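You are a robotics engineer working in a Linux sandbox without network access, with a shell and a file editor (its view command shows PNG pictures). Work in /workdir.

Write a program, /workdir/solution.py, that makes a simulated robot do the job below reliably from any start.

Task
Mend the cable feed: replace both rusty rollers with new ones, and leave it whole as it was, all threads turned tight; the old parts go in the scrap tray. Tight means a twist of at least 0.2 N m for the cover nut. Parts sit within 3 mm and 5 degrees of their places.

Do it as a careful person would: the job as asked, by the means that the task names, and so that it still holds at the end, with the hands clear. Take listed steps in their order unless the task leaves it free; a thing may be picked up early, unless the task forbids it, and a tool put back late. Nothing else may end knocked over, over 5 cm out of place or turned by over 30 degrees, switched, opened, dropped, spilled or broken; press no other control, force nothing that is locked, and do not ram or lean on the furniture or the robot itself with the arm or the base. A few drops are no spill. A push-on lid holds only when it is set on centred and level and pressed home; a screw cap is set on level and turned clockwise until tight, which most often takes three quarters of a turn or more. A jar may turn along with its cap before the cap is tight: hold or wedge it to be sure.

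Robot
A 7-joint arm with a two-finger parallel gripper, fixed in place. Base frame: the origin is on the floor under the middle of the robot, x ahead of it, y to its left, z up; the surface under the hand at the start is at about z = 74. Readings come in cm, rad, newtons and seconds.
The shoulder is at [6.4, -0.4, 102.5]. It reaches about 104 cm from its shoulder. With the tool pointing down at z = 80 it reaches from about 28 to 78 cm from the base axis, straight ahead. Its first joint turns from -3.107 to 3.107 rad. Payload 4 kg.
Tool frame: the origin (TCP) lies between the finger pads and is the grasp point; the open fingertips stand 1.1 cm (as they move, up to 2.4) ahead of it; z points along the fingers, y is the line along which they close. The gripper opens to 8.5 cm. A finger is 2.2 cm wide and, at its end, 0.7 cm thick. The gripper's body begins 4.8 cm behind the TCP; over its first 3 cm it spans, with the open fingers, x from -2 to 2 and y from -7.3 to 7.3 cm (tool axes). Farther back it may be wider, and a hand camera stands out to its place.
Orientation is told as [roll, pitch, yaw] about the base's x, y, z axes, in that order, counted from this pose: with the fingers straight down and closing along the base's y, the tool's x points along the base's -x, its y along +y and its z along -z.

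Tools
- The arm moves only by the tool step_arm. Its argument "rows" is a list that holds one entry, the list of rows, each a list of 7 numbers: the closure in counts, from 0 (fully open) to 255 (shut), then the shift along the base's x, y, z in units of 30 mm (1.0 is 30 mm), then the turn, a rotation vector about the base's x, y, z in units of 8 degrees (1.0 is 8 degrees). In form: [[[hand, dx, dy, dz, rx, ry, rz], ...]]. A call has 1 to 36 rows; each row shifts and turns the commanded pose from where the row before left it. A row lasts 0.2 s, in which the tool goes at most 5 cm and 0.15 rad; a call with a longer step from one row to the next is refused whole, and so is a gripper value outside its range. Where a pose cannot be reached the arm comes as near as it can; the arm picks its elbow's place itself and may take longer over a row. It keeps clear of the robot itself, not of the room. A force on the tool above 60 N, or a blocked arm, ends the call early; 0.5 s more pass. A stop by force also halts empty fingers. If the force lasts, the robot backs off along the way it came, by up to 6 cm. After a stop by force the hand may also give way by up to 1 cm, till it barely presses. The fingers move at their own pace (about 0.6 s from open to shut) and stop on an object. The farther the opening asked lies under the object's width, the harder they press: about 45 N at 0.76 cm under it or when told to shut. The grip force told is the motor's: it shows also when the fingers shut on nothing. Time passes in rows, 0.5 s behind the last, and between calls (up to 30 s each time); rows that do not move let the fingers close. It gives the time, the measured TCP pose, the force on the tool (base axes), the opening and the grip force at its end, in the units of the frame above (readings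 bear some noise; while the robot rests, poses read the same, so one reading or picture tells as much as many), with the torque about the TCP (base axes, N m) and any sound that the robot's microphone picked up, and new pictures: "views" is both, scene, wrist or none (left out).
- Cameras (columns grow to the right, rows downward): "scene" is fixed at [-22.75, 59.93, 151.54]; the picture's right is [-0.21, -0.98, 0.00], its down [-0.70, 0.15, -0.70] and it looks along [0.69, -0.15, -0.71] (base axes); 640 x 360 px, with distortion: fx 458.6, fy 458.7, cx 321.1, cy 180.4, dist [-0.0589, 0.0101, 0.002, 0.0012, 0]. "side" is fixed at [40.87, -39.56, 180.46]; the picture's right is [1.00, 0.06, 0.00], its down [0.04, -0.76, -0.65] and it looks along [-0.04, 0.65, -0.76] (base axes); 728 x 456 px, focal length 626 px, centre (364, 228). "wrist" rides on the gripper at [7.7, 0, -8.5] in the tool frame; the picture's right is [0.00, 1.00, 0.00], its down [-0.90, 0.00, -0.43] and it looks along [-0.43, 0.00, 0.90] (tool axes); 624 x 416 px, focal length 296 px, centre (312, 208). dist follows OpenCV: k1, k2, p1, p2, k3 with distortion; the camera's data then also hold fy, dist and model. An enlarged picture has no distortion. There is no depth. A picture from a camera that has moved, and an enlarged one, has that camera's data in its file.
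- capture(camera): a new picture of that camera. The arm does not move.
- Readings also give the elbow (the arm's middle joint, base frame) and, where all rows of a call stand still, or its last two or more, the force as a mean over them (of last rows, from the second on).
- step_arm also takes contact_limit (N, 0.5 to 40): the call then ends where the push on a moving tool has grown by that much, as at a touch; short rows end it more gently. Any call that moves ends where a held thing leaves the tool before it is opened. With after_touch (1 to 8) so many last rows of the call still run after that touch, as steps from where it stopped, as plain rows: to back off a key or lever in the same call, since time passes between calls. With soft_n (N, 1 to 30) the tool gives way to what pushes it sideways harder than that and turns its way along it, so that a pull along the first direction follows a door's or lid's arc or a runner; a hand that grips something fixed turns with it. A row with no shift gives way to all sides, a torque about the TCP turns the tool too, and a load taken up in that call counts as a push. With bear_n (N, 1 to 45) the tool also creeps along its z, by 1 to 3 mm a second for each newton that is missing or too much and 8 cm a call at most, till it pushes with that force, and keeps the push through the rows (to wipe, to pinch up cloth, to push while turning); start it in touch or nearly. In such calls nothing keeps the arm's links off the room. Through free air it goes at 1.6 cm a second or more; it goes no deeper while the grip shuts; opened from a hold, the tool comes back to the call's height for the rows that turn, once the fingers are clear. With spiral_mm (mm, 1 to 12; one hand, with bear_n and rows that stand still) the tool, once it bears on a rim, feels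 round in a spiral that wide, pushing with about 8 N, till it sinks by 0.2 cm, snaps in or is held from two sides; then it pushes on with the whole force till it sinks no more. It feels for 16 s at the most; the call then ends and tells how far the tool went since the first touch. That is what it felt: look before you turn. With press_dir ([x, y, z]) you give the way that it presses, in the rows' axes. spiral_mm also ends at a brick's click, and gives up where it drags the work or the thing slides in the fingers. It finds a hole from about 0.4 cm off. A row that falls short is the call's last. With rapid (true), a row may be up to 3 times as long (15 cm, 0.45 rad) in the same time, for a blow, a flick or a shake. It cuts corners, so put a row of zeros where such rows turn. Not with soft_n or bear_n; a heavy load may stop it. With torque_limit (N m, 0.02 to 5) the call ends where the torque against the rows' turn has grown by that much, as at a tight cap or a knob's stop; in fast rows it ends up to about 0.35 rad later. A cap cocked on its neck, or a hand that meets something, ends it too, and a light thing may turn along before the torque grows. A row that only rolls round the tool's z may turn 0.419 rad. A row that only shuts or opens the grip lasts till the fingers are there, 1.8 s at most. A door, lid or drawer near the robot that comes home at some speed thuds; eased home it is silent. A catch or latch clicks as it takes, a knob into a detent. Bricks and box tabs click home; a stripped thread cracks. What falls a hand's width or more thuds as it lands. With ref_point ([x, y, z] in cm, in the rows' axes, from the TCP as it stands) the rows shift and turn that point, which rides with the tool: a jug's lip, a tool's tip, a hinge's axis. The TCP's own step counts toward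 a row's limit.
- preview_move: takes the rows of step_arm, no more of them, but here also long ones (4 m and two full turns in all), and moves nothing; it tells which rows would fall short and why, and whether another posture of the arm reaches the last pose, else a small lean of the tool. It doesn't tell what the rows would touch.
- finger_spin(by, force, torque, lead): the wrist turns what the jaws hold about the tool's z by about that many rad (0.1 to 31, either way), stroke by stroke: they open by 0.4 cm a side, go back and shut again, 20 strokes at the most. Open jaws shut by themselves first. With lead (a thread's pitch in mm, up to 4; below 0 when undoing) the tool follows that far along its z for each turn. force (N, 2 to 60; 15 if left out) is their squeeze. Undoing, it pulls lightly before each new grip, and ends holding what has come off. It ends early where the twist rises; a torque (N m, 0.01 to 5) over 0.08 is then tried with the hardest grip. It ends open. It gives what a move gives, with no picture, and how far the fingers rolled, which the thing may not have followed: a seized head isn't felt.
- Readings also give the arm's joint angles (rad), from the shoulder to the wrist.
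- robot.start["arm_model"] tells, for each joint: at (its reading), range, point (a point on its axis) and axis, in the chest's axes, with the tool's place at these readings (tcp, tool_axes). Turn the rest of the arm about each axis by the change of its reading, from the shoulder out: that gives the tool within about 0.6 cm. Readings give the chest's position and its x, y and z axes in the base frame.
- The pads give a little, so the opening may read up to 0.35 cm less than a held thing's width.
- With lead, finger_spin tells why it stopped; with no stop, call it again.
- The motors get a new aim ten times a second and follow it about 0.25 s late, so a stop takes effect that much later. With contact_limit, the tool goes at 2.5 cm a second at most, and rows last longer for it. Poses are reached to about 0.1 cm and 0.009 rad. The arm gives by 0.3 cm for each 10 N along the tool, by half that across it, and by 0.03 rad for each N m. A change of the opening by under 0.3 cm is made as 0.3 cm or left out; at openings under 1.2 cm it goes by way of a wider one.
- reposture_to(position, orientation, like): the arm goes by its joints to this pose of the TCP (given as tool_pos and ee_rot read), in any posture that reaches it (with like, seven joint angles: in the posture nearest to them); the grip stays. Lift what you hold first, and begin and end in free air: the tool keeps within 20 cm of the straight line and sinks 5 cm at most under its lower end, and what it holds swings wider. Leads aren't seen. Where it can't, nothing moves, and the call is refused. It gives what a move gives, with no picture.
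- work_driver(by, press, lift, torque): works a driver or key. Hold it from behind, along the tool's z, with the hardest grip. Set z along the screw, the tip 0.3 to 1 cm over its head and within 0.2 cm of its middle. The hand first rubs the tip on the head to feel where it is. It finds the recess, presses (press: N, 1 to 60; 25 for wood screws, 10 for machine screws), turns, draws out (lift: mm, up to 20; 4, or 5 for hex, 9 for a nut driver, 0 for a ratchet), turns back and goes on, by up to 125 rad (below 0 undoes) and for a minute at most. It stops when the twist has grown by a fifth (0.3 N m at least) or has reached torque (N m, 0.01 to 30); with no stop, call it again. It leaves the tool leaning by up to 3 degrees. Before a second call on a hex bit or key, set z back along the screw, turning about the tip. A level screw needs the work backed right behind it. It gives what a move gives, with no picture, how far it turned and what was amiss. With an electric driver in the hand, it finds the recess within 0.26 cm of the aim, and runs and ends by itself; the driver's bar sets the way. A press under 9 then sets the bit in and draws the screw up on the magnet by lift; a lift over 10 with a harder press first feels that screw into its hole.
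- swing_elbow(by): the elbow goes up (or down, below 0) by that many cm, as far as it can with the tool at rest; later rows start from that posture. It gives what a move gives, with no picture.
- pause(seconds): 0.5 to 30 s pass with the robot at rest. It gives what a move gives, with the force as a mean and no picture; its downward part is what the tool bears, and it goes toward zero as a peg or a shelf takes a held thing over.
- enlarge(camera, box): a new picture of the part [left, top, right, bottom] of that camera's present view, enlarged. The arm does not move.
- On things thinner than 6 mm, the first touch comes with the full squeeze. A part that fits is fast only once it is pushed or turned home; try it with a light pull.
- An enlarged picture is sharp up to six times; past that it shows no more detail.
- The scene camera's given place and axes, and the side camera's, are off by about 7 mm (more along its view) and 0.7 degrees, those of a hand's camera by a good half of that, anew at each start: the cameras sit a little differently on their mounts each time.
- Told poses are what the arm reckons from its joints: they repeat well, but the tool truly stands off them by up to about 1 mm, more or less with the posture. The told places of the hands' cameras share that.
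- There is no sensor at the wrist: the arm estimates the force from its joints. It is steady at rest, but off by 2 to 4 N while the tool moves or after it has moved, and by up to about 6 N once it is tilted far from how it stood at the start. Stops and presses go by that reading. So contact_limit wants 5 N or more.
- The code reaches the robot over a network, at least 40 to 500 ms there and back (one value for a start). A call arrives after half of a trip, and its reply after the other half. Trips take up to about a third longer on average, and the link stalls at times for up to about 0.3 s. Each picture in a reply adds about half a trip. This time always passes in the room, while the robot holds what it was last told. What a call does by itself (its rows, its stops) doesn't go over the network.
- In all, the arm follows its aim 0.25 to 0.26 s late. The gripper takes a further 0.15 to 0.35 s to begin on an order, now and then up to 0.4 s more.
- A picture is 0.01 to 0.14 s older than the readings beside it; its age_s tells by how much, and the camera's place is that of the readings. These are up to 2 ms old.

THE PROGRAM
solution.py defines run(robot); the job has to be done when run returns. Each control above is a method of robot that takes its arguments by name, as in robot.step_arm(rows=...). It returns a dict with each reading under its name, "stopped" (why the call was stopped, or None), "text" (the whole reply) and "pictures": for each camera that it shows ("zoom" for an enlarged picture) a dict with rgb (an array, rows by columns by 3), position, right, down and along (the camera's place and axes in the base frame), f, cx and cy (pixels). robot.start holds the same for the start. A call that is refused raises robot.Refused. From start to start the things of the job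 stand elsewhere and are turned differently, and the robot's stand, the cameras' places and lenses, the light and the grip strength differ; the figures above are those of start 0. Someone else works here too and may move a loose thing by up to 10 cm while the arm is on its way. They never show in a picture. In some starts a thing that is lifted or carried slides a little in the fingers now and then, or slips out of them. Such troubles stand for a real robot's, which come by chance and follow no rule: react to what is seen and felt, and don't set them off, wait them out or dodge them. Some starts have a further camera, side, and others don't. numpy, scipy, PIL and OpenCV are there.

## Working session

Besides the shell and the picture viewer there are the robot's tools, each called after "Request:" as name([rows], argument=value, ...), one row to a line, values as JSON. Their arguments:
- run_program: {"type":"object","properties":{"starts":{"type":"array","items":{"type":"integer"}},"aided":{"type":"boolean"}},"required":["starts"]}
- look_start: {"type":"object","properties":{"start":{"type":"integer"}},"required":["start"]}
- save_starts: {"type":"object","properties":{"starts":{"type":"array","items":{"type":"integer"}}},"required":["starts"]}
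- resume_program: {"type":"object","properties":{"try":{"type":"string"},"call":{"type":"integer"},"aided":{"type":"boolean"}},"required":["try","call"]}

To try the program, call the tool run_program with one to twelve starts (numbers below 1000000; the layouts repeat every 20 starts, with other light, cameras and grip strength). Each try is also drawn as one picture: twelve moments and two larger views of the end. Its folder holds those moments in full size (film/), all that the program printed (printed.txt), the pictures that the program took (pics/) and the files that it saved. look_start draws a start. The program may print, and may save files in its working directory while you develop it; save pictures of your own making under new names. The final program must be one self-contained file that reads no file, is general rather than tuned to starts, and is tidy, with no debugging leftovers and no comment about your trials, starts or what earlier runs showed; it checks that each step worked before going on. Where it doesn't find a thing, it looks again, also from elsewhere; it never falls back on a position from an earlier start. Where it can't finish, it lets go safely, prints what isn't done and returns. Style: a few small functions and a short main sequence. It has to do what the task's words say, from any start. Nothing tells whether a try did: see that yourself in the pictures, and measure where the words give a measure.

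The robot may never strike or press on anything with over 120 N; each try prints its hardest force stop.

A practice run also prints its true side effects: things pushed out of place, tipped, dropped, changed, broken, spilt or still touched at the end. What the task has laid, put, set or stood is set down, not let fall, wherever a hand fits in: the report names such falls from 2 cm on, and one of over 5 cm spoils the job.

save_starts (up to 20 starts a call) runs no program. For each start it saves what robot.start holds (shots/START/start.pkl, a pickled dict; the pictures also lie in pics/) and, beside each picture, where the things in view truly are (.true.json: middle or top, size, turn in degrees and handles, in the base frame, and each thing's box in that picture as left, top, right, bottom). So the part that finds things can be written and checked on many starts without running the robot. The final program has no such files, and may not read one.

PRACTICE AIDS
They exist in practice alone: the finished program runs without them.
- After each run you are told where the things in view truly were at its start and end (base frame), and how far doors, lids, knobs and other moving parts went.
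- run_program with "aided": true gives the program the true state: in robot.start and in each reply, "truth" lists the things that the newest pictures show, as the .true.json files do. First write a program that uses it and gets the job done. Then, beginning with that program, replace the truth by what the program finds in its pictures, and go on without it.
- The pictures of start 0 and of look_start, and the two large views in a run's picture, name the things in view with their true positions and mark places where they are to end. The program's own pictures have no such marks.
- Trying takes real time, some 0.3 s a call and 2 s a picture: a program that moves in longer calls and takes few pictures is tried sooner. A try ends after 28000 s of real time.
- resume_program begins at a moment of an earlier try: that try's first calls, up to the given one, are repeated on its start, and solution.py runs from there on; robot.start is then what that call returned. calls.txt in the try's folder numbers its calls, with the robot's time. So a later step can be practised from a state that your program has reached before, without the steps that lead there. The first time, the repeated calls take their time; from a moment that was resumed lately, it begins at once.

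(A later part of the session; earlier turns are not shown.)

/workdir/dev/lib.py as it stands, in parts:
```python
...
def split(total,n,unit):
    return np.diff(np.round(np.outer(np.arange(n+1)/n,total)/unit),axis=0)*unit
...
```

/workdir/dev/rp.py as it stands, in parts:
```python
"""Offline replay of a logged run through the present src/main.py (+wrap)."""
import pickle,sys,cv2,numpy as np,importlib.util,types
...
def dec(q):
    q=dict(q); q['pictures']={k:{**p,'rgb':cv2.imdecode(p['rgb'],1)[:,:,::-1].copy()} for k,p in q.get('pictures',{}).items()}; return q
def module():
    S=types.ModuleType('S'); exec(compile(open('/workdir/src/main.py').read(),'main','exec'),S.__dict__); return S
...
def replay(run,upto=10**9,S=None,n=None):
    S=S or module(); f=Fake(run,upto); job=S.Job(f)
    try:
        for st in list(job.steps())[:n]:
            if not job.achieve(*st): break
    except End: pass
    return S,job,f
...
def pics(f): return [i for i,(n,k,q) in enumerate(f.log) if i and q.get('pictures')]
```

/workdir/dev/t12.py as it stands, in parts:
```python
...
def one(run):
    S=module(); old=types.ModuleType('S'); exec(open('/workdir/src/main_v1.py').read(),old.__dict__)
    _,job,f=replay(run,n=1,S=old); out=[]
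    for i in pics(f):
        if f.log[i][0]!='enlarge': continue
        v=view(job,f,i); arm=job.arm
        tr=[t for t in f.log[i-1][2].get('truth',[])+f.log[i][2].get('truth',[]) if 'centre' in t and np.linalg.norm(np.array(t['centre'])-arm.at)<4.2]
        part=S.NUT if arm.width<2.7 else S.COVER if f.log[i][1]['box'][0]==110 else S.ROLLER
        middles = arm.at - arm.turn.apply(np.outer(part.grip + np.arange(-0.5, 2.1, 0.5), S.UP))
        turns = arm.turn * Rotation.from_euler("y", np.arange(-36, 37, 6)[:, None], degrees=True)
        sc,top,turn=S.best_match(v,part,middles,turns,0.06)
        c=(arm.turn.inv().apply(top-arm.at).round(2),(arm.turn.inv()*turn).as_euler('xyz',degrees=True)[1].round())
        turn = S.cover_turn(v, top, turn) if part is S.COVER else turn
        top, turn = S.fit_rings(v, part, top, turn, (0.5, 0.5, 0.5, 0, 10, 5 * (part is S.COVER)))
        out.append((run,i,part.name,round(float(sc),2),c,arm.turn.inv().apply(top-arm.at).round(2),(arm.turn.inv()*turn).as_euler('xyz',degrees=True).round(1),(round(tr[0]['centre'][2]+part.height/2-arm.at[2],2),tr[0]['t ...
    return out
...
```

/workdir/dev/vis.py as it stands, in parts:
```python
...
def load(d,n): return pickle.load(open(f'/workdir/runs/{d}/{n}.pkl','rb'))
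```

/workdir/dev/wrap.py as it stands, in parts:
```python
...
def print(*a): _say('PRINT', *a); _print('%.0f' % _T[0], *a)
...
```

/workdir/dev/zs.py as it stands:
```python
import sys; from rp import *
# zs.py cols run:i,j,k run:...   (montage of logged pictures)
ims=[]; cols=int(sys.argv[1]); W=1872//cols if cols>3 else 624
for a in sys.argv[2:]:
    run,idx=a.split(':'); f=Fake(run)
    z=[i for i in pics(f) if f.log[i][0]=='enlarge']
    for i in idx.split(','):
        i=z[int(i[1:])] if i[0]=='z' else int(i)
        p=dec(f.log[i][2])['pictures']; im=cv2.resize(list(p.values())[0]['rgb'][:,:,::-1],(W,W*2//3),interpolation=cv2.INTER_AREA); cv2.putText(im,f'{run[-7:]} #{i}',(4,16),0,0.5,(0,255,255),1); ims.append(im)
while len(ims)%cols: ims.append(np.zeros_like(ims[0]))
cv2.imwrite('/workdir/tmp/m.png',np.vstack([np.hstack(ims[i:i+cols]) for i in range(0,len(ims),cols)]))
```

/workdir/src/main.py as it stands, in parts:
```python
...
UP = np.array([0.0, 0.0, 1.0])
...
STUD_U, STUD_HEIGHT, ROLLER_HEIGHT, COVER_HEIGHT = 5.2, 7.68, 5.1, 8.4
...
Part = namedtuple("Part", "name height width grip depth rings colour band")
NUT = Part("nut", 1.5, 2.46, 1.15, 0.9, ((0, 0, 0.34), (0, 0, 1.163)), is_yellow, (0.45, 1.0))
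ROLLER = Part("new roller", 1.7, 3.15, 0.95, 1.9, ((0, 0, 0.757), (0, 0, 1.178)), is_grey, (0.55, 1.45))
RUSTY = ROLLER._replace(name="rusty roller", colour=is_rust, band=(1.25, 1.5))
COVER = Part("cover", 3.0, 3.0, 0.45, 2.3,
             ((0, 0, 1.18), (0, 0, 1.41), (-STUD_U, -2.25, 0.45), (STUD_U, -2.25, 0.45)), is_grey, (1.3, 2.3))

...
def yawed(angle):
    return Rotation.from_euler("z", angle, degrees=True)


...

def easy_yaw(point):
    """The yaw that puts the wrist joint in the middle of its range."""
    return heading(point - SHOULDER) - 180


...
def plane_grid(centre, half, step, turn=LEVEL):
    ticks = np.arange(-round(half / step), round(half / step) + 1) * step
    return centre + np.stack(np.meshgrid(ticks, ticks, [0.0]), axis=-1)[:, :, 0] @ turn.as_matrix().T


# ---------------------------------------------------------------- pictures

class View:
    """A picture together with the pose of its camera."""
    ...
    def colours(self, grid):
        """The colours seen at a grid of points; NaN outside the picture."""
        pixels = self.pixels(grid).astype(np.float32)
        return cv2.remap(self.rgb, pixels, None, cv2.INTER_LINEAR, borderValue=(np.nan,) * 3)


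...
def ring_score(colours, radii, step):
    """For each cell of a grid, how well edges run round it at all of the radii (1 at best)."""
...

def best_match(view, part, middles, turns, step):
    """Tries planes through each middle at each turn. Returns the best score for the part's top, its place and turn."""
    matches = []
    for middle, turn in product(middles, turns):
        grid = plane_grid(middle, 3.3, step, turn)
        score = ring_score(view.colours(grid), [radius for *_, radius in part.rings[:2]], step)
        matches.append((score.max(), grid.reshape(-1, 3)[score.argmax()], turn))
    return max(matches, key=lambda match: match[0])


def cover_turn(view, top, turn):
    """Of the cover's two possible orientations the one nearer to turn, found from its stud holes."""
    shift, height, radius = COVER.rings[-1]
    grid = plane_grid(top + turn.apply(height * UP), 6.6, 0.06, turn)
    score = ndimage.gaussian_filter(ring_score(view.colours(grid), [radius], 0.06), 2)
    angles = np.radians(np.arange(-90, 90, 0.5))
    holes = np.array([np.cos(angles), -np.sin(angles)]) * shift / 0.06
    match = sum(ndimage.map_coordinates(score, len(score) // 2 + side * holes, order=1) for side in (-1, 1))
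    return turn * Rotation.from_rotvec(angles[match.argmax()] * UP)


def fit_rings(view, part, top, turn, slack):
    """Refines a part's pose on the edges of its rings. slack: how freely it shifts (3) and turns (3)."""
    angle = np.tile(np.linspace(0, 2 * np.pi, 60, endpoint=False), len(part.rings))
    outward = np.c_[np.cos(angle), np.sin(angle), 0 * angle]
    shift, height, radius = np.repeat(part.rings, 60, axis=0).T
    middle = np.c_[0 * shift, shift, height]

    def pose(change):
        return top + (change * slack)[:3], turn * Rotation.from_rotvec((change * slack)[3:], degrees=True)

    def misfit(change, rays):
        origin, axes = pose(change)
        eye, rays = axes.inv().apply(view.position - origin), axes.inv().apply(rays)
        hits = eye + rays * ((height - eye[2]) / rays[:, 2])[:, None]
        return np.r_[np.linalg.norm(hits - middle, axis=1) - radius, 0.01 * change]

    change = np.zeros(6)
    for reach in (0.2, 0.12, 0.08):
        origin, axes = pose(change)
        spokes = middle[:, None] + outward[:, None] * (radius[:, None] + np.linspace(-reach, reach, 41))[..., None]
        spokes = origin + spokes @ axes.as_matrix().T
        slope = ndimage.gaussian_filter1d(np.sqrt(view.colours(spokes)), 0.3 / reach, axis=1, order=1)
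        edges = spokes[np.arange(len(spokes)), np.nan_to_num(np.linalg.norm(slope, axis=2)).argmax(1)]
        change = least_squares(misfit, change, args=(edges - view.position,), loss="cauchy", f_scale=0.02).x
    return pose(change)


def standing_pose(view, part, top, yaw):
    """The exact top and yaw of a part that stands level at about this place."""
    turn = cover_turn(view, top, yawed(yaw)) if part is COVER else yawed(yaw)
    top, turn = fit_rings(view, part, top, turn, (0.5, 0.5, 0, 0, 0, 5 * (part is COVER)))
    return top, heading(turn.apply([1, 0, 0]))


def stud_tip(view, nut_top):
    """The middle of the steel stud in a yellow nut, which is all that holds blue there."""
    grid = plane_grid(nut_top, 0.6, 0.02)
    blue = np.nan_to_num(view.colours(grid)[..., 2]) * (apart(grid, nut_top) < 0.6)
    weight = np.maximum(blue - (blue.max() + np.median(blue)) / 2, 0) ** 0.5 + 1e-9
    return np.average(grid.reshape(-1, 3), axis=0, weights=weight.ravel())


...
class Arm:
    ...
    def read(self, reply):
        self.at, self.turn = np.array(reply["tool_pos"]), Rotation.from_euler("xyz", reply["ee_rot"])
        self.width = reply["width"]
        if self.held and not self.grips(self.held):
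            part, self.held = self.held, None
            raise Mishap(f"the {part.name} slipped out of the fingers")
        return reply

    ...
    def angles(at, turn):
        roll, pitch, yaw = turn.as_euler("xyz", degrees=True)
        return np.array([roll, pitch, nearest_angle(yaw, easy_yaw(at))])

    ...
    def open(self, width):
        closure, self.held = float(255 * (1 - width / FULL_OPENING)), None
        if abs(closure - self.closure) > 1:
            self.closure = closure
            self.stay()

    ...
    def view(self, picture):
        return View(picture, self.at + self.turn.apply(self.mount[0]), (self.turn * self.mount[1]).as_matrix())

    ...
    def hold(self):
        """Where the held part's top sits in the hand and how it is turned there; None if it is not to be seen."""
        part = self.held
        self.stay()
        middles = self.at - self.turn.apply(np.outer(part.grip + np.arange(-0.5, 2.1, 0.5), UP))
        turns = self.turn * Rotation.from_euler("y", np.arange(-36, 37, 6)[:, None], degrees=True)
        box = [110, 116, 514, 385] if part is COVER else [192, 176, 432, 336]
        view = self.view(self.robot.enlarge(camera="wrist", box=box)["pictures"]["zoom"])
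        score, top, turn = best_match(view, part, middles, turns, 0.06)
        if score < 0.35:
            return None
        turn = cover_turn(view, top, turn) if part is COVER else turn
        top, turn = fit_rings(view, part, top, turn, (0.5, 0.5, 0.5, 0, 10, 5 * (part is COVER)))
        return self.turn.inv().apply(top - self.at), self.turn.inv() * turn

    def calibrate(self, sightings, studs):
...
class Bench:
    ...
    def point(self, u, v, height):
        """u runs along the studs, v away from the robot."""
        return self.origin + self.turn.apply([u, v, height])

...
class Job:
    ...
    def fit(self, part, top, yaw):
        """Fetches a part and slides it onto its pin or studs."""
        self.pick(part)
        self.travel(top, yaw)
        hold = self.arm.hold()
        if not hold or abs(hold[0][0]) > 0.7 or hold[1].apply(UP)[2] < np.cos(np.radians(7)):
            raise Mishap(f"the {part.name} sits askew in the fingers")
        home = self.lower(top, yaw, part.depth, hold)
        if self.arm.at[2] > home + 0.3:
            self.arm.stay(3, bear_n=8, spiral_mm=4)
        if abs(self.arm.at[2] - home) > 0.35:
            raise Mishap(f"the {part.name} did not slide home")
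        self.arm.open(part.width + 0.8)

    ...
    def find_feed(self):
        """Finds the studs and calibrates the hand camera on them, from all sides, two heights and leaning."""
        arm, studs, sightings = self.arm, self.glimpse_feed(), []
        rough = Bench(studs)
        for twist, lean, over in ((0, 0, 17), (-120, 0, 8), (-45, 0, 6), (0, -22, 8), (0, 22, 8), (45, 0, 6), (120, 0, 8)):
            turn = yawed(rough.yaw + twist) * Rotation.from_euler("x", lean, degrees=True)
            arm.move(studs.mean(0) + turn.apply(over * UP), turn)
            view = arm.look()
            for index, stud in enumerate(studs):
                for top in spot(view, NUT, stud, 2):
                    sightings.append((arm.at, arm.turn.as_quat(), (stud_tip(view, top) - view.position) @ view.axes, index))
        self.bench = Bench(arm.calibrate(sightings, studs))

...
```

```bash
cd /workdir && python3 - <<'E'
s=open('src/main.py').read()
def rep(a,b,n=1):
    global s
    assert s.count(a)==n,(a,s.count(a)); s=s.replace(a,b)
rep('''        change = least_squares(misfit, change, args=(edges - view.position,), loss="cauchy", f_scale=0.02).x
    return pose(change)
''','''        fit = least_squares(misfit, change, args=(edges - view.position,), loss="cauchy", f_scale=0.02)
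        change = fit.x
    return *pose(change), np.mean(np.exp(-(fit.fun[:-6] / 0.025) ** 2))
''')
rep("    top, turn = fit_rings(view, part, top, turn, (0.5, 0.5, 0, 0, 0, 5","    top, turn, _ = fit_rings(view, part, top, turn, (0.5, 0.5, 0, 0, 0, 5")
open('src/main.py','w').write(s)
E
cd dev && cat > mkhold.py <<'E'
import sys,glob; from rp import *
old=types.ModuleType('S'); exec(open('/workdir/src/main_v1.py').read(),old.__dict__)
out=[]
for run in [r.split('/')[-1] for r in sorted(glob.glob('/workdir/runs/01[235]_*'))]:
    _,job,f=replay(run,n=1,S=old)
    for i in pics(f):
        if f.log[i][0]!='enlarge': continue
        v=view(job,f,i); arm=job.arm
        tr=[t for t in f.log[i-1][2].get('truth',[])+f.log[i][2].get('truth',[]) if 'centre' in t and np.linalg.norm(np.array(t['centre'])-arm.at)<4.2]
        part='NUT' if arm.width<2.7 else 'COVER' if f.log[i][1]['box'][0]==110 else 'ROLLER'
        out.append(dict(run=run,i=i,part=part,pic=f.log[i][2]['pictures']['zoom'],pos=v.position,axes=v.axes,at=arm.at,q=arm.turn.as_quat(),tr=tr[0]))
pickle.dump(out,open('/workdir/tmp/holds.pkl','wb')); print(len(out))
E
python3 mkhold.py; cat > t13.py <<'E'
import sys,glob; from rp import *
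from multiprocessing import Pool
from scipy.spatial.transform import Rotation
cv2.setNumThreads(1)
S=module()
def one(h):
    v=S.View(dec({'pictures':{'z':h['pic']}})['pictures']['z'],h['pos'],h['axes']); at=h['at']; T=Rotation.from_quat(h['q']); part=getattr(S,h['part'])
    out=[]
    for slide in (0,0.5,1,1.5,2):
        for ps in ((-30,-24,-18),(-12,-6,0,6,12),(18,24,30)):
            turns = T * Rotation.from_euler("y", np.array(ps)[:, None], degrees=True)
            sc,top,turn=S.best_match(v,part,[at-T.apply((part.grip+slide)*S.UP)],turns,0.07)
            turn = S.cover_turn(v, top, turn) if part is S.COVER else turn
            top, turn,q = S.fit_rings(v, part, top, turn, (0.5, 0.5, 0.5, 0, 10, 5 * (part is S.COVER)))
            out.append(np.r_[slide,ps[1],sc,q,T.inv().apply(top-at),(T.inv()*turn).as_euler('xyz',degrees=True)])
    return np.array(out)
if __name__=='__main__':
    H=pickle.load(open('/workdir/tmp/holds.pkl','rb'))
    pickle.dump(Pool(2).map(one,H),open('/workdir/tmp/holdres.pkl','wb'))
E
time python3 t13.py; cat > t14.py <<'E'
import pickle,numpy as np
np.set_printoptions(precision=2,suppress=True,linewidth=200)
H=pickle.load(open('/workdir/tmp/holds.pkl','rb')); R=pickle.load(open('/workdir/tmp/holdres.pkl','rb'))
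hh=dict(NUT=1.5,ROLLER=1.7,COVER=3.0)
for P in hh:
    g=[];b=[]
    for h,r in zip(H,R):
        if h['part']!=P: continue
        z=h['tr']['centre'][2]+hh[P]/2-h['at'][2]
        ok=(abs(r[:,6]-z)<0.25)&(abs(abs(r[:,8])-h['tr']['tilt'])<2.6)&(abs(r[:,9])<6)
        g.append(r[ok,3].max() if ok.any() else 0); b.append(r[~ok,3].max() if (~ok).any() else 0)
        k=(r[:,3]-0.003*abs(r[:,8])).argmax()
        if not ok[k]: print(h['run'],h['i'],P,round(z,2),h['tr']['tilt'],r[k],'good',round(g[-1],2))
    g=np.array(g);b=np.array(b); print(P,'good',np.percentile(g,[0,5,50,100]),'bad',np.percentile(b,[0,50,95,100]),'margin',np.percentile(g-b,[0,5,50]))
E
python3 t14.py
```

```text
find the feed: it found no way there; nothing moved
245
NUT good [0.56 0.58 0.64 0.76] bad [0.37 0.46 0.56 0.67] margin [-0.03  0.03  0.17]
015_start19 161 ROLLER -1.02 4 [  1.5  -24.     0.76   0.91   0.19   0.01  -0.96  -0.    -0.1    0.  ] good 0
ROLLER good [0.   0.87 0.93 0.99] bad [0.37 0.46 0.56 0.91] margin [-0.91  0.36  0.48]
012_start0 274 COVER -0.34 0 [  1.5  -24.     0.72   0.41   1.11  -0.18  -1.9  -18.01   0.84  87.83] good 0
015_start14 136 COVER -0.41 0 [ 0.   -6.    0.87  0.61 -0.18 -0.   -0.26  0.01 -3.32 -0.03] good 0
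015_start15 151 COVER -0.53 0 [ 0.   -6.    0.89  0.6  -0.14  0.   -0.38 -0.01 -3.42  0.11] good 0
015_start21 250 COVER -0.38 0 [ 0.   -6.    0.76  0.56 -0.16 -0.01 -0.34 -0.   -3.63  0.05] good 0
015_start9 156 COVER -1.83 21 [ 1.5  24.    0.62  0.44  0.16 -0.11 -2.02  0.89 18.35  2.87] good 0
COVER good [0.   0.   0.61 0.68] bad [0.4  0.44 0.55 0.61] margin [-0.61 -0.54  0.16]
real	3m26.814s
user	5m37.211s
sys	0m0.615s
```

```bash
cd /workdir/dev && python3 zs.py 2 012_start0:274 015_start14:136 015_start19:161 015_start21:250; grep -n "hold" ../runs/012_start0/log.txt ../runs/015_start14/log.txt ../runs/015_start19/log.txt | cut -c1-150 | grep -E "#(274|136|161) "; python3 - <<'E'
import pickle,numpy as np
np.set_printoptions(precision=2,suppress=True,linewidth=200)
H=pickle.load(open('/workdir/tmp/holds.pkl','rb')); R=pickle.load(open('/workdir/tmp/holdres.pkl','rb'))
for h,r in zip(H,R):
    if (h['run'],h['i']) in (('012_start0',274),('015_start14',136)): print(h['tr'],h['at']); print(r)
E
```

```text
../runs/012_start0/log.txt:216: 358.7 #161 hold -> ([-0.09  0.01 -0.89],R[-0.5  0.2 -0. ])
../runs/012_start0/log.txt:373: 526.4 #274 hold -> ([ 0.03  0.03 -0.46],R[-1.6  1.3 -0.8])
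../runs/015_start14/log.txt:207: 308.6 #136 hold -> ([-0.18 -0.   -0.26],R[ 0.  -3.3 -0. ])
../runs/015_start19/log.txt:249: 339.0 #161 hold -> ([ 0.19  0.01 -0.96],R[-0.  -0.1 -0. ])
{'name': 'feed cover', 'centre': [38.6, 45.6, 85.0], 'size': [12.8, 5.6, 3.0], 'yaw': -45.0, 'tilt': 0, 'foot_top_z': [83.4, 86.5]} [38.67 45.58 86.84]
[[  0.   -24.     0.52   0.34   0.13  -0.03  -0.28  29.98   1.84 -90.28]
 [  0.    -6.     0.73   0.42   0.06  -0.    -0.42  -0.08   4.41  -0.91]
 [  0.    24.     0.45   0.35   0.51  -0.07  -0.56  -0.03  14.72  -0.09]
 [  0.5  -24.     0.64   0.36   0.26  -0.06  -1.05  13.27 -15.45 -47.89]
 [  0.5   -6.     0.72   0.35   0.03   0.    -0.66  -0.93 -10.32   4.51]
 [  0.5   24.     0.47   0.33  -0.16  -0.25  -0.93 -12.33  14.18 -43.69]
 [  1.   -24.     0.68   0.38   0.64  -0.13  -1.4   13.27 -12.03 -47.95]
 [  1.    -6.     0.75   0.37   0.6   -0.11  -1.17   0.01  -1.61 -67.9 ]
 [  1.    24.     0.48   0.33   0.55  -0.03  -1.7   14.21  19.94  37.12]
 [  1.5  -24.     0.72   0.41   1.11  -0.18  -1.9  -18.01   0.84  87.83]
 [  1.5   -6.     0.77   0.37   0.93  -0.11  -1.55   4.52  -8.75 -48.87]
 [  1.5   24.     0.5    0.38   1.18  -0.15  -2.3   12.64  14.34  45.01]
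 [  2.   -24.     0.71   0.4    1.24  -0.2   -2.09 -23.99  -0.26  87.69]
 [  2.    -6.     0.72   0.39   1.59   0.02  -2.21  12.     2.38 -90.18]
 [  2.    24.     0.52   0.39   1.59  -0.07  -2.85 -13.57  13.27 -49.38]]
{'name': 'feed cover', 'centre': [33.1, 50.9, 85.1], 'size': [12.8, 5.6, 3.0], 'yaw': -45.0, 'tilt': 0, 'foot_top_z': [83.6, 86.7]} [33.09 50.84 87.01]
[[  0.   -24.     0.7    0.39  -0.02   0.    -0.33  -2.94 -16.94   9.59]
 [  0.    -6.     0.87   0.61  -0.18  -0.    -0.26   0.01  -3.32  -0.03]
 [  0.    24.     0.51   0.36   0.53  -0.06  -0.51  -0.06  13.79  -0.22]
 [  0.5  -24.     0.8    0.36   0.18  -0.01  -0.6   10.33 -15.31 -35.49]
 [  0.5   -6.     0.85   0.37   0.02   0.01  -0.5   -0.75 -10.72   3.57]
 [  0.5   24.     0.5    0.38   0.26   0.01  -1.06  14.35   8.77  53.19]
 [  1.   -24.     0.82   0.36   0.72  -0.12  -1.3  -17.19  -4.52  72.95]
 [  1.    -6.     0.84   0.47   0.89   0.12  -1.35   3.68  -5.16 -37.89]
 [  1.    24.     0.53   0.3    0.7   -0.05  -1.66  16.81  15.29  45.28]
 [  1.5  -24.     0.84   0.33   1.    -0.13  -1.64   0.31 -21.57  -0.92]
 [  1.5   -6.     0.85   0.39   1.17   0.05  -1.68   4.65 -11.09 -22.94]
 [  1.5   24.     0.53   0.32   1.35   0.15  -2.45  13.5   11.38  49.07]
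 [  2.   -24.     0.83   0.37   1.36   0.08  -1.92  -3.87 -15.09  12.5 ]
 [  2.    -6.     0.84   0.36   1.68   0.01  -2.09  -2.88  -7.68  13.91]
 [  2.    24.     0.54   0.35   1.99   0.1   -3.18  10.57  15.04  36.43]]
```

View /workdir/tmp/m.png

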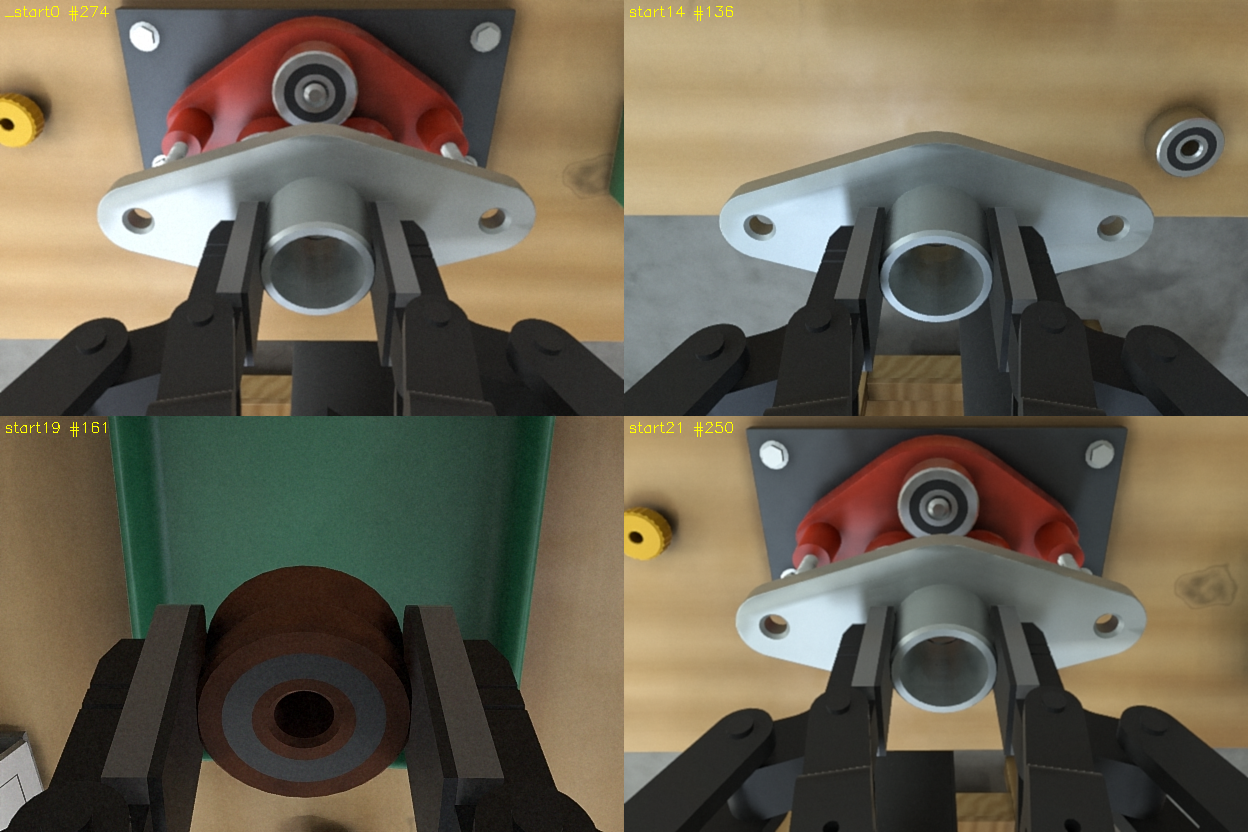

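```bash
cd /workdir/dev && cat > t15.py <<'E'
from rp import *
from scipy.spatial.transform import Rotation
S=module(); H=pickle.load(open('/workdir/tmp/holds.pkl','rb')); ims=[]
for h in H:
    if (h['run'],h['i']) in (('012_start0',274),('015_start14',136),('015_start21',250),('013_start2',139)):
        im=dec({'pictures':{'z':h['pic']}})['pictures']['z']['rgb'][:,:,::-1]; print(im.shape)
        k=im.shape[1]/624
        a=im[int(195*k):int(335*k),int(245*k):int(385*k)]; b=im[int(185*k):int(255*k),int(105*k):int(175*k)]
        ims.append(np.vstack([cv2.resize(a,(460,460),interpolation=cv2.INTER_CUBIC),cv2.resize(b,(460,460),interpolation=cv2.INTER_CUBIC)]))
cv2.imwrite('/workdir/tmp/m.png',np.hstack(ims))
E
python3 t15.py
```

```text
(416, 624, 3)
(416, 624, 3)
(416, 624, 3)
(416, 624, 3)
```

View /workdir/tmp/m.png

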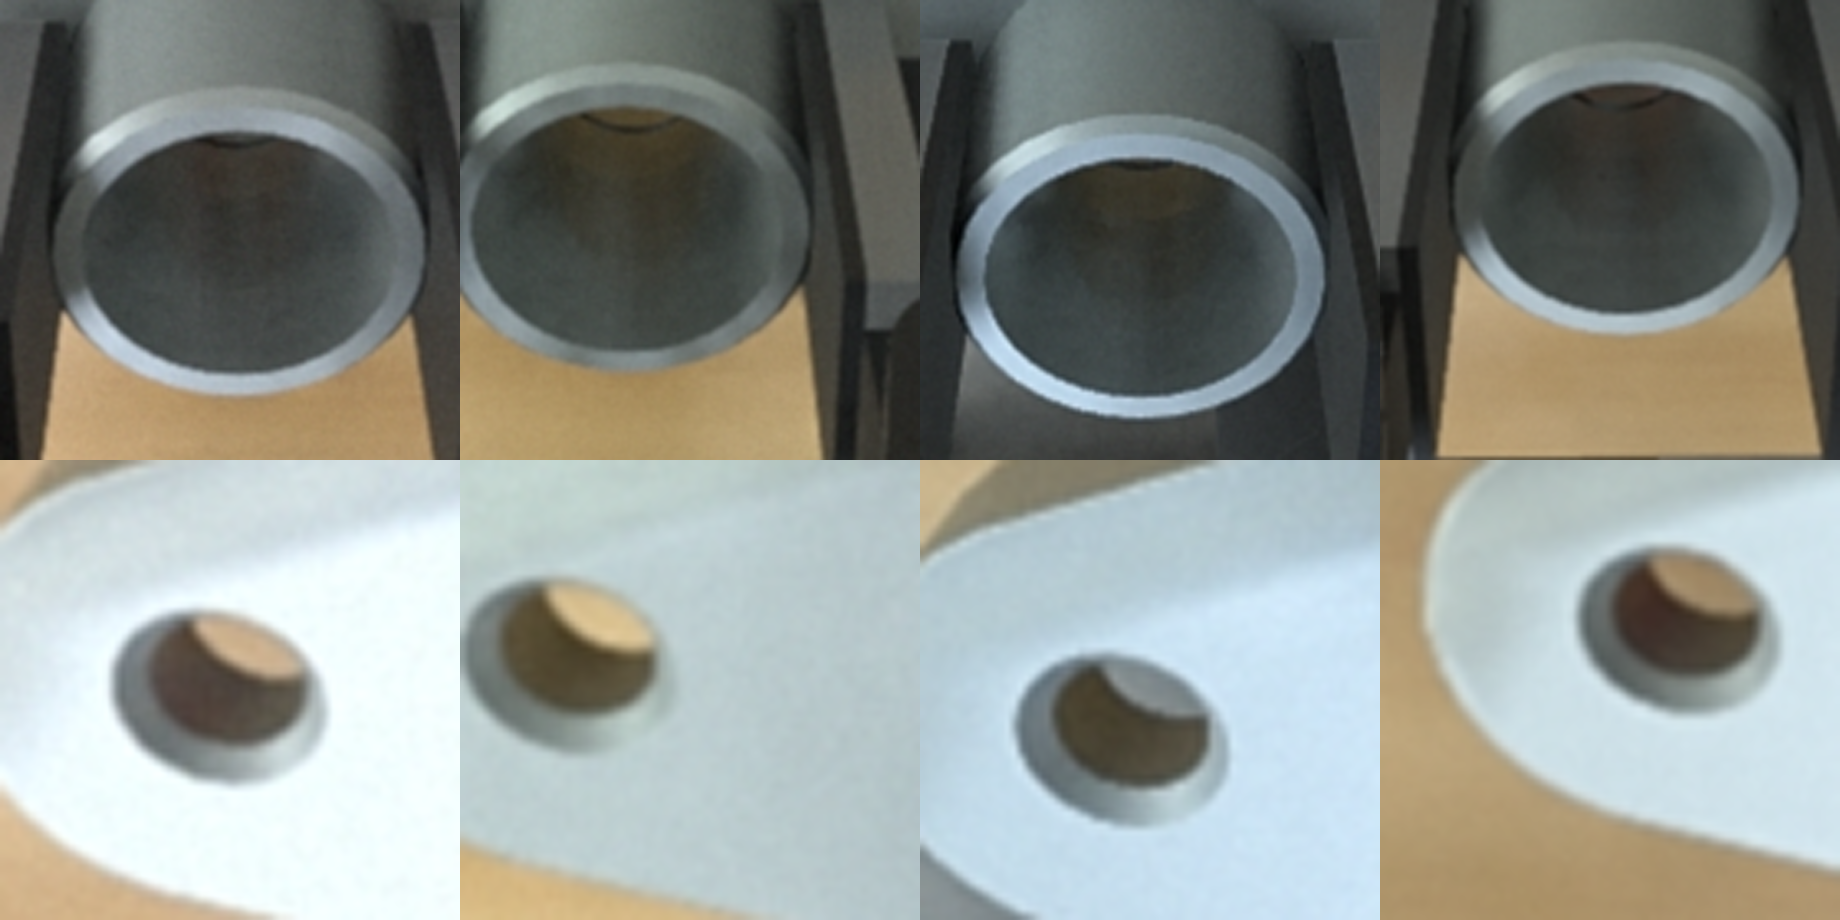

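```bash
cd /workdir && python3 - <<'E'
s=open('src/main.py').read()
def rep(a,b,n=1):
    global s
    assert s.count(a)==n,(a,s.count(a)); s=s.replace(a,b)
rep('''COVER = Part("cover", 3.0, 3.0, 0.45, 2.3,
             ((0, 0, 1.18), (0, 0, 1.41), (-STUD_U, -2.25, 0.45), (STUD_U, -2.25, 0.45)), is_grey, (1.3, 2.3))''',
'''STUD_HOLES = tuple((u, *ring) for u in (-STUD_U, STUD_U) for ring in ((-2.36, 0.34), (-2.25, 0.45)))
COVER = Part("cover", 3.0, 3.0, 0.45, 2.3, ((0, 0, 1.18), (0, 0, 1.41), (0, -0.09, 1.5), *STUD_HOLES), is_grey, (1.3, 2.3))''')
rep('''        hits = eye + rays * ((height - eye[2]) / rays[:, 2])[:, None]
        return np.r_[np.linalg.norm(hits - middle, axis=1) - radius, 0.01 * change]
''','''        hits = eye + rays[:, None] * ((height[::60] - eye[2]) / rays[:, 2:])[..., None]
        return np.r_[abs(np.linalg.norm(hits - middle[::60], axis=2) - radius[::60]).min(1), 0.01 * change]
''')
rep('''    return turn * Rotation.from_rotvec(angles[match.argmax()] * UP)''','''    return turn * Rotation.from_rotvec(angles[match.argmax()] * UP), match.max()''')
rep("turn = cover_turn(view, top, yawed(yaw)) if","turn = cover_turn(view, top, yawed(yaw))[0] if")
open('src/main.py','w').write(s)
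E
cd dev && cat > t13.py <<'E'
import sys,glob; from rp import *
from multiprocessing import Pool
from scipy.spatial.transform import Rotation
cv2.setNumThreads(1)
S=module()
np.set_printoptions(precision=2,suppress=True,linewidth=200)
def one(h):
    v=S.View(dec({'pictures':{'z':h['pic']}})['pictures']['z'],h['pos'],h['axes']); at=h['at']; T=Rotation.from_quat(h['q']); part=getattr(S,h['part'])
    out=[];m=[]
    for slide in (0,0.5,1,1.5,2):
        for p in range(-30,31,6):
            sc,top,turn=S.best_match(v,part,[at-T.apply((part.grip+slide)*S.UP)],[T * Rotation.from_euler("y", p, degrees=True)],0.07)
            turn,hs = S.cover_turn(v, top, turn)
            m.append((sc+hs,sc,hs,slide,p,top,turn))
    m.sort(key=lambda x:-x[0])
    for _,sc,hs,slide,p,top,turn in m[:4]:
        top, turn,q = S.fit_rings(v, part, top, turn, (0.5, 0.5, 0.5, 0, 10, 5 * (part is S.COVER)))
        out.append(np.r_[slide,p,sc,hs,q,T.inv().apply(top-at),(T.inv()*turn).as_euler('xyz',degrees=True)])
    return np.array(out)
if __name__=='__main__':
    H=[h for h in pickle.load(open('/workdir/tmp/holds.pkl','rb')) if h['part']=='COVER']
    for h,r in zip(H,Pool(2).map(one,H)):
        k=r[:,4].argmax(); print(h['run'],h['i'],round(h['tr']['centre'][2]+1.5-h['at'][2],2),h['tr']['tilt'],k,r[k],r[:,4])
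E
time python3 t13.py
```

```text
012_start0 137 -0.4 0 0 [ 0.    0.    0.84  1.    0.72  0.02 -0.01 -0.37 -0.   -0.48  0.31] [0.72 0.72 0.51 0.47]
012_start0 274 -0.34 0 1 [ 0.    6.    0.73  0.87  0.66 -0.11 -0.01 -0.34  0.01 -0.63  0.19] [0.66 0.66 0.57 0.45]
012_start10 134 -0.35 1 0 [ 0.    0.    0.82  1.03  0.72 -0.04 -0.   -0.36  0.   -0.69 -0.11] [0.72 0.57 0.72 0.52]
012_start10 249 -0.4 0 3 [ 0.    6.    0.78  0.73  0.66 -0.05 -0.   -0.37  0.   -0.56  0.01] [0.66 0.53 0.42 0.66]
012_start17 165 -0.42 0 0 [ 0.    0.    0.76  0.97  0.68 -0.01 -0.   -0.35 -0.   -0.5  -0.17] [0.68 0.67 0.54 0.54]
012_start17 172 -0.39 9 1 [  0.   -12.     0.68   0.98   0.64  -0.21  -0.02  -0.44   0.04 -10.22  -0.19] [0.64 0.64 0.44 0.46]
012_start17 291 -0.49 0 3 [ 0.5   0.    0.82  0.53  0.67 -0.08  0.   -0.49 -0.   -0.92 -3.87] [0.67 0.53 0.39 0.67]
012_start18 166 -0.35 0 0 [ 0.    0.    0.82  0.98  0.7   0.01 -0.01 -0.37  0.   -0.85 -0.18] [0.7  0.56 0.6  0.5 ]
012_start18 273 -0.46 0 2 [ 0.    6.    0.75  0.66  0.66 -0.11 -0.01 -0.43  0.07 -0.66  0.21] [0.66 0.52 0.66 0.42]
013_start1 137 -0.28 0 0 [ 0.    0.    0.82  0.82  0.7   0.02 -0.   -0.28 -0.   -0.16 -0.26] [0.7  0.5  0.44 0.45]
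013_start1 269 -0.45 1 1 [ 0.    6.    0.77  0.76  0.66  0.02 -0.01 -0.41  0.04 -0.83  0.33] [0.66 0.66 0.51 0.47]
013_start2 139 -0.37 0 1 [ 0.    6.    0.74  0.8   0.69 -0.05  0.   -0.39 -0.01 -0.82 -0.31] [0.68 0.69 0.65 0.43]
013_start2 246 -0.32 0 0 [ 0.    0.    0.8   1.11  0.71 -0.14 -0.01 -0.28 -0.   -0.85  0.21] [0.71 0.71 0.53 0.46]
013_start3 137 -0.33 1 1 [ 0.    6.    0.78  0.77  0.6   0.    0.   -0.3   0.05 -0.3   0.48] [0.6  0.6  0.45 0.52]
013_start3 248 -0.41 0 1 [ 0.    6.    0.76  0.72  0.63 -0.04  0.01 -0.34 -0.03 -0.64  0.03] [0.44 0.63 0.52 0.44]
013_start4 139 -0.36 0 0 [ 0.    6.    0.84  0.78  0.71 -0.06  0.01 -0.25 -0.05 -0.49 -0.37] [0.71 0.71 0.45 0.44]
013_start4 246 -0.47 0 0 [ 0.    0.    0.76  1.11  0.65 -0.04  0.01 -0.37 -0.   -0.33  0.07] [0.65 0.56 0.41 0.47]
013_start5 138 -0.48 0 2 [ 0.    6.    0.78  0.74  0.73  0.06  0.01 -0.36 -0.   -0.89 -0.08] [0.73 0.56 0.73 0.5 ]
013_start5 247 -0.53 0 3 [ 0.    6.    0.76  0.66  0.68 -0.08  0.01 -0.42  0.   -0.73  0.03] [0.68 0.66 0.45 0.68]
013_start6 139 -0.34 0 2 [ 0.    6.    0.79  0.69  0.71 -0.01 -0.   -0.32 -0.01 -0.73 -0.15] [0.71 0.52 0.71 0.55]
013_start6 246 -0.42 0 2 [ 0.    6.    0.79  0.73  0.69  0.06 -0.   -0.35  0.01 -0.52  0.15] [0.69 0.44 0.69 0.4 ]
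015_start11 143 -0.46 0 1 [ 0.    6.    0.83  0.84  0.69 -0.08 -0.   -0.37  0.04 -0.44  0.34] [0.68 0.69 0.45 0.47]
015_start11 250 -0.45 0 0 [ 0.    0.    0.73  1.04  0.62  0.04 -0.01 -0.38  0.   -0.66 -0.  ] [0.62 0.44 0.51 0.41]
015_start12 132 -0.43 0 0 [ 0.    0.    0.86  0.88  0.73 -0.    0.01 -0.31  0.   -0.64 -0.  ] [0.73 0.48 0.73 0.51]
015_start12 239 -0.4 0 1 [ 0.    6.    0.75  0.85  0.69 -0.1   0.01 -0.34 -0.01 -0.69 -0.25] [0.68 0.69 0.53 0.41]
015_start13 131 -0.34 0 1 [ 0.    6.    0.79  0.64  0.66 -0.07  0.02 -0.35 -0.   -0.89 -0.08] [0.66 0.66 0.57 0.47]
015_start13 263 -0.34 0 2 [ 0.    6.    0.79  0.83  0.69 -0.14  0.02 -0.37  0.05 -0.76  0.39] [0.68 0.54 0.69 0.43]
015_start14 136 -0.41 0 1 [ 0.    6.    0.84  0.83  0.72 -0.04 -0.   -0.3   0.   -0.26  0.  ] [0.72 0.72 0.55 0.42]
015_start14 247 -0.45 0 1 [ 0.    6.    0.74  0.96  0.68 -0.08 -0.   -0.4   0.01 -0.42  0.12] [0.67 0.68 0.53 0.48]
015_start15 151 -0.53 0 1 [ 0.    6.    0.87  0.78  0.7   0.01  0.01 -0.44  0.03 -0.42  0.14] [0.68 0.7  0.64 0.43]
015_start15 258 -0.38 1 0 [ 0.    0.    0.78  1.1   0.65 -0.06  0.01 -0.4   0.   -0.88 -0.13] [0.65 0.65 0.54 0.37]
015_start16 135 -0.48 0 0 [ 0.    0.    0.77  0.98  0.67  0.06  0.01 -0.5  -0.   -0.53 -3.38] [0.67 0.65 0.51 0.67]
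015_start16 242 -0.33 0 0 [ 0.    0.    0.8   1.08  0.67 -0.04  0.01 -0.34  0.   -0.44 -0.13] [0.67 0.48 0.4  0.57]
015_start19 137 -0.31 0 0 [ 0.    0.    0.85  0.89  0.67 -0.04  0.01 -0.28 -0.   -0.49 -0.09] [0.67 0.51 0.66 0.43]
015_start19 244 -0.36 1 0 [ 0.    0.    0.8   1.09  0.64 -0.06  0.01 -0.31 -0.   -0.35  0.67] [0.64 0.52 0.51 0.46]
015_start21 141 -0.33 0 0 [ 0.    0.    0.81  1.01  0.74 -0.02  0.01 -0.36 -0.   -0.29 -0.34] [0.74 0.74 0.56 0.51]
015_start21 250 -0.38 0 2 [ 0.    6.    0.71  0.7   0.67 -0.03  0.01 -0.39  0.03 -0.65  0.08] [0.66 0.52 0.67 0.42]
015_start7 141 -0.42 0 0 [ 0.    0.    0.75  0.88  0.64 -0.11  0.01 -0.39 -0.   -0.37 -0.12] [0.64 0.53 0.48 0.47]
015_start7 248 -0.41 0 0 [ 0.    0.    0.81  1.01  0.6  -0.06  0.   -0.41 -0.   -0.62  0.88] [0.6  0.59 0.52 0.41]
015_start9 142 -1.95 1 1 [ 1.5   6.    0.83  0.66  0.72  0.01  0.01 -1.98 -0.02 -0.97 -0.52] [0.71 0.72 0.54 0.71]
015_start9 149 -1.92 12 0 [ 1.5  12.    0.77  0.92  0.64  0.05  0.01 -1.9  -0.18 10.94 -0.84] [0.64 0.4  0.52 0.42]
015_start9 156 -1.83 21 2 [ 1.5  18.    0.62  0.51  0.54  0.1  -0.21 -1.8   0.99 20.14  3.2 ] [0.53 0.49 0.54 0.43]
015_start9 163 -1.81 1 0 [ 1.5   6.    0.88  0.86  0.63  0.1   0.01 -1.9   0.05  0.16  0.4 ] [0.63 0.62 0.56 0.53]
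015_start9 272 -0.39 1 0 [ 0.    0.    0.76  0.87  0.64 -0.13 -0.   -0.38 -0.   -0.51  1.05] [0.64 0.62 0.5  0.43]
real	1m12.445s
user	1m50.429s
sys	0m0.504s
```

```bash
cd /workdir && python3 - <<'E'
import re
s=open('src/main.py').read()
def rep(a,b,n=1):
    global s
    assert s.count(a)==n,(a,s.count(a)); s=s.replace(a,b)
a=s.index('def best_match('); b=s.index('def cover_turn(')
s=s[:a]+s[b:]
rep('''def stud_tip(view, nut_top):''','''def leaning_pose(view, part, middles, turn, leans, slack):
    """The top and turn of a part near one of the middles, leaning by about one of leans, and how well they fit."""
    matches = []
    for middle, plane in product(middles, turn * Rotation.from_rotvec(leans, degrees=True)):
        grid = plane_grid(middle, 3.3, 0.07, plane)
        score = ring_score(view.colours(grid), [radius for *_, radius in part.rings[:2]], 0.07)
        top = grid.reshape(-1, 3)[score.argmax()]
        plane, holes = cover_turn(view, top, plane) if part is COVER else (plane, 0)
        matches.append((score.max() + holes, top, plane))
    fits = [fit_rings(view, part, top, plane, (*slack, 5 * (part is COVER)))
            for _, top, plane in sorted(matches, key=lambda match: -match[0])[:8]]
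    return max(fits, key=lambda fit: fit[2] - 0.003 * lean(turn.inv() * fit[1]))


def stud_tip(view, nut_top):''')
rep('''def easy_yaw(point):''','''def lean(turn):
    return np.degrees(np.arccos(np.clip(turn.apply(UP)[2], -1, 1)))


def easy_yaw(point):''')
rep('''        middles = self.at - self.turn.apply(np.outer(part.grip + np.arange(-0.5, 2.1, 0.5), UP))
        turns = self.turn * Rotation.from_euler("y", np.arange(-36, 37, 6)[:, None], degrees=True)
''','''        middles = self.at - self.turn.apply(np.outer(part.grip + np.arange(0, 2.1, 0.5), UP))
        leans = np.outer(np.arange(-36, 37, 6), [0, 1, 0])
''')
rep('''        score, top, turn = best_match(view, part, middles, turns, 0.06)
        if score < 0.35:
            return None
        turn = cover_turn(view, top, turn) if part is COVER else turn
        top, turn = fit_rings(view, part, top, turn, (0.5, 0.5, 0.5, 0, 10, 5 * (part is COVER)))
        return self.turn.inv().apply(top - self.at), self.turn.inv() * turn
''','''        top, turn, quality = leaning_pose(view, part, middles, self.turn, leans, (0.5, 0.5, 0.5, 0, 10))
        return (self.turn.inv().apply(top - self.at), self.turn.inv() * turn) if quality > 0.5 else None
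''')
rep("hold[1].apply(UP)[2] < np.cos(np.radians(7))","lean(hold[1]) > 7")
rep("for twist, lean, over in ((0, 0, 17)","for twist, roll, over in ((0, 0, 17)")
rep('Rotation.from_euler("x", lean, degrees=True)','Rotation.from_euler("x", roll, degrees=True)')
open('src/main.py','w').write(s)
E
cd dev && cat > t13.py <<'E'
import sys,glob; from rp import *
from multiprocessing import Pool
from scipy.spatial.transform import Rotation
cv2.setNumThreads(1)
S=module()
np.set_printoptions(precision=2,suppress=True,linewidth=200)
def one(h):
    v=S.View(dec({'pictures':{'z':h['pic']}})['pictures']['z'],h['pos'],h['axes']); at=h['at']; T=Rotation.from_quat(h['q']); part=getattr(S,h['part'])
    middles = at - T.apply(np.outer(part.grip + np.arange(0, 2.1, 0.5), S.UP)); leans = np.outer(np.arange(-36, 37, 6), [0, 1, 0])
    top,turn,q=S.leaning_pose(v,part,middles,T,leans,(0.5,0.5,0.5,0,10))
    c=top-turn.apply([0,0,part.height/2])
    return np.r_[q,T.inv().apply(top-at),(T.inv()*turn).as_euler('xyz',degrees=True),T.inv().apply(c-h['tr']['centre']),S.lean(turn)-h['tr']['tilt']]
if __name__=='__main__':
    H=pickle.load(open('/workdir/tmp/holds.pkl','rb')); R=np.array(Pool(2).map(one,H))
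    for P in ('NUT','ROLLER','COVER'):
        r=R[[h['part']==P for h in H]]; print(P,np.percentile(r[:,0],[0,5,50]),r[:,7:].mean(0),r[:,7:].std(0))
    for h,r in zip(H,R):
        if r[0]<0.55 or abs(r[7:10]).max()>0.25 or abs(r[10])>2.5: print(h['run'],h['i'],h['part'],r)
E
time python3 t13.py
```

```text
NUT [0.55 0.57 0.64] [-0.02  0.    0.01  0.36] [0.06 0.05 0.07 0.73]
ROLLER [0.84 0.87 0.93] [ 0.03  0.   -0.02  0.01] [0.04 0.04 0.05 0.43]
COVER [0.54 0.61 0.67] [-0.    0.    0.03  0.38] [0.04 0.05 0.05 0.55]
012_start18 77 NUT [ 0.55  0.05 -0.02 -1.2  -0.   -1.17 -0.   -0.08 -0.04  0.    0.34]
015_start9 156 COVER [ 0.54  0.1  -0.21 -1.8   0.99 20.14  3.2  -0.01 -0.17  0.12 -1.06]
real	2m59.269s
user	5m3.426s
sys	0m0.552s
```

```bash
cd /workdir/dev && sed -i 's/if quality > 0.5 else None/if quality > 0.45 else None/' ../src/main.py && cat > t16.py <<'E'
from rp import *
old=types.ModuleType('S'); exec(open('/workdir/src/main_v1.py').read(),old.__dict__)
S,job,f=replay('015_start13',n=1,S=old); b=job.bench; ims=[]
for i,z in ((222,3.3),(142,3.3),(225,1.2),(225,6.15)):
    v=view(job,f,i); g=S.plane_grid(b.point(0,0,z),10,0.025,b.turn)[120:-120]
    im=np.nan_to_num(v.colours(g))[::-1,:,::-1].astype(np.uint8).copy()
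    for k in range(0,801,40): cv2.line(im,(k,0),(k,560),(255,255,0) if k==400 else (120,120,120),1)
    for k in range(0,561,40): cv2.line(im,(0,k),(800,k),(255,255,0) if k==280 else (120,120,120),1)
    ims.append(im)
cv2.imwrite('/workdir/tmp/m.png',np.vstack([np.hstack(ims[:2]),np.hstack(ims[2:])]))
E
python3 t16.py
```

```text
(no output)
```

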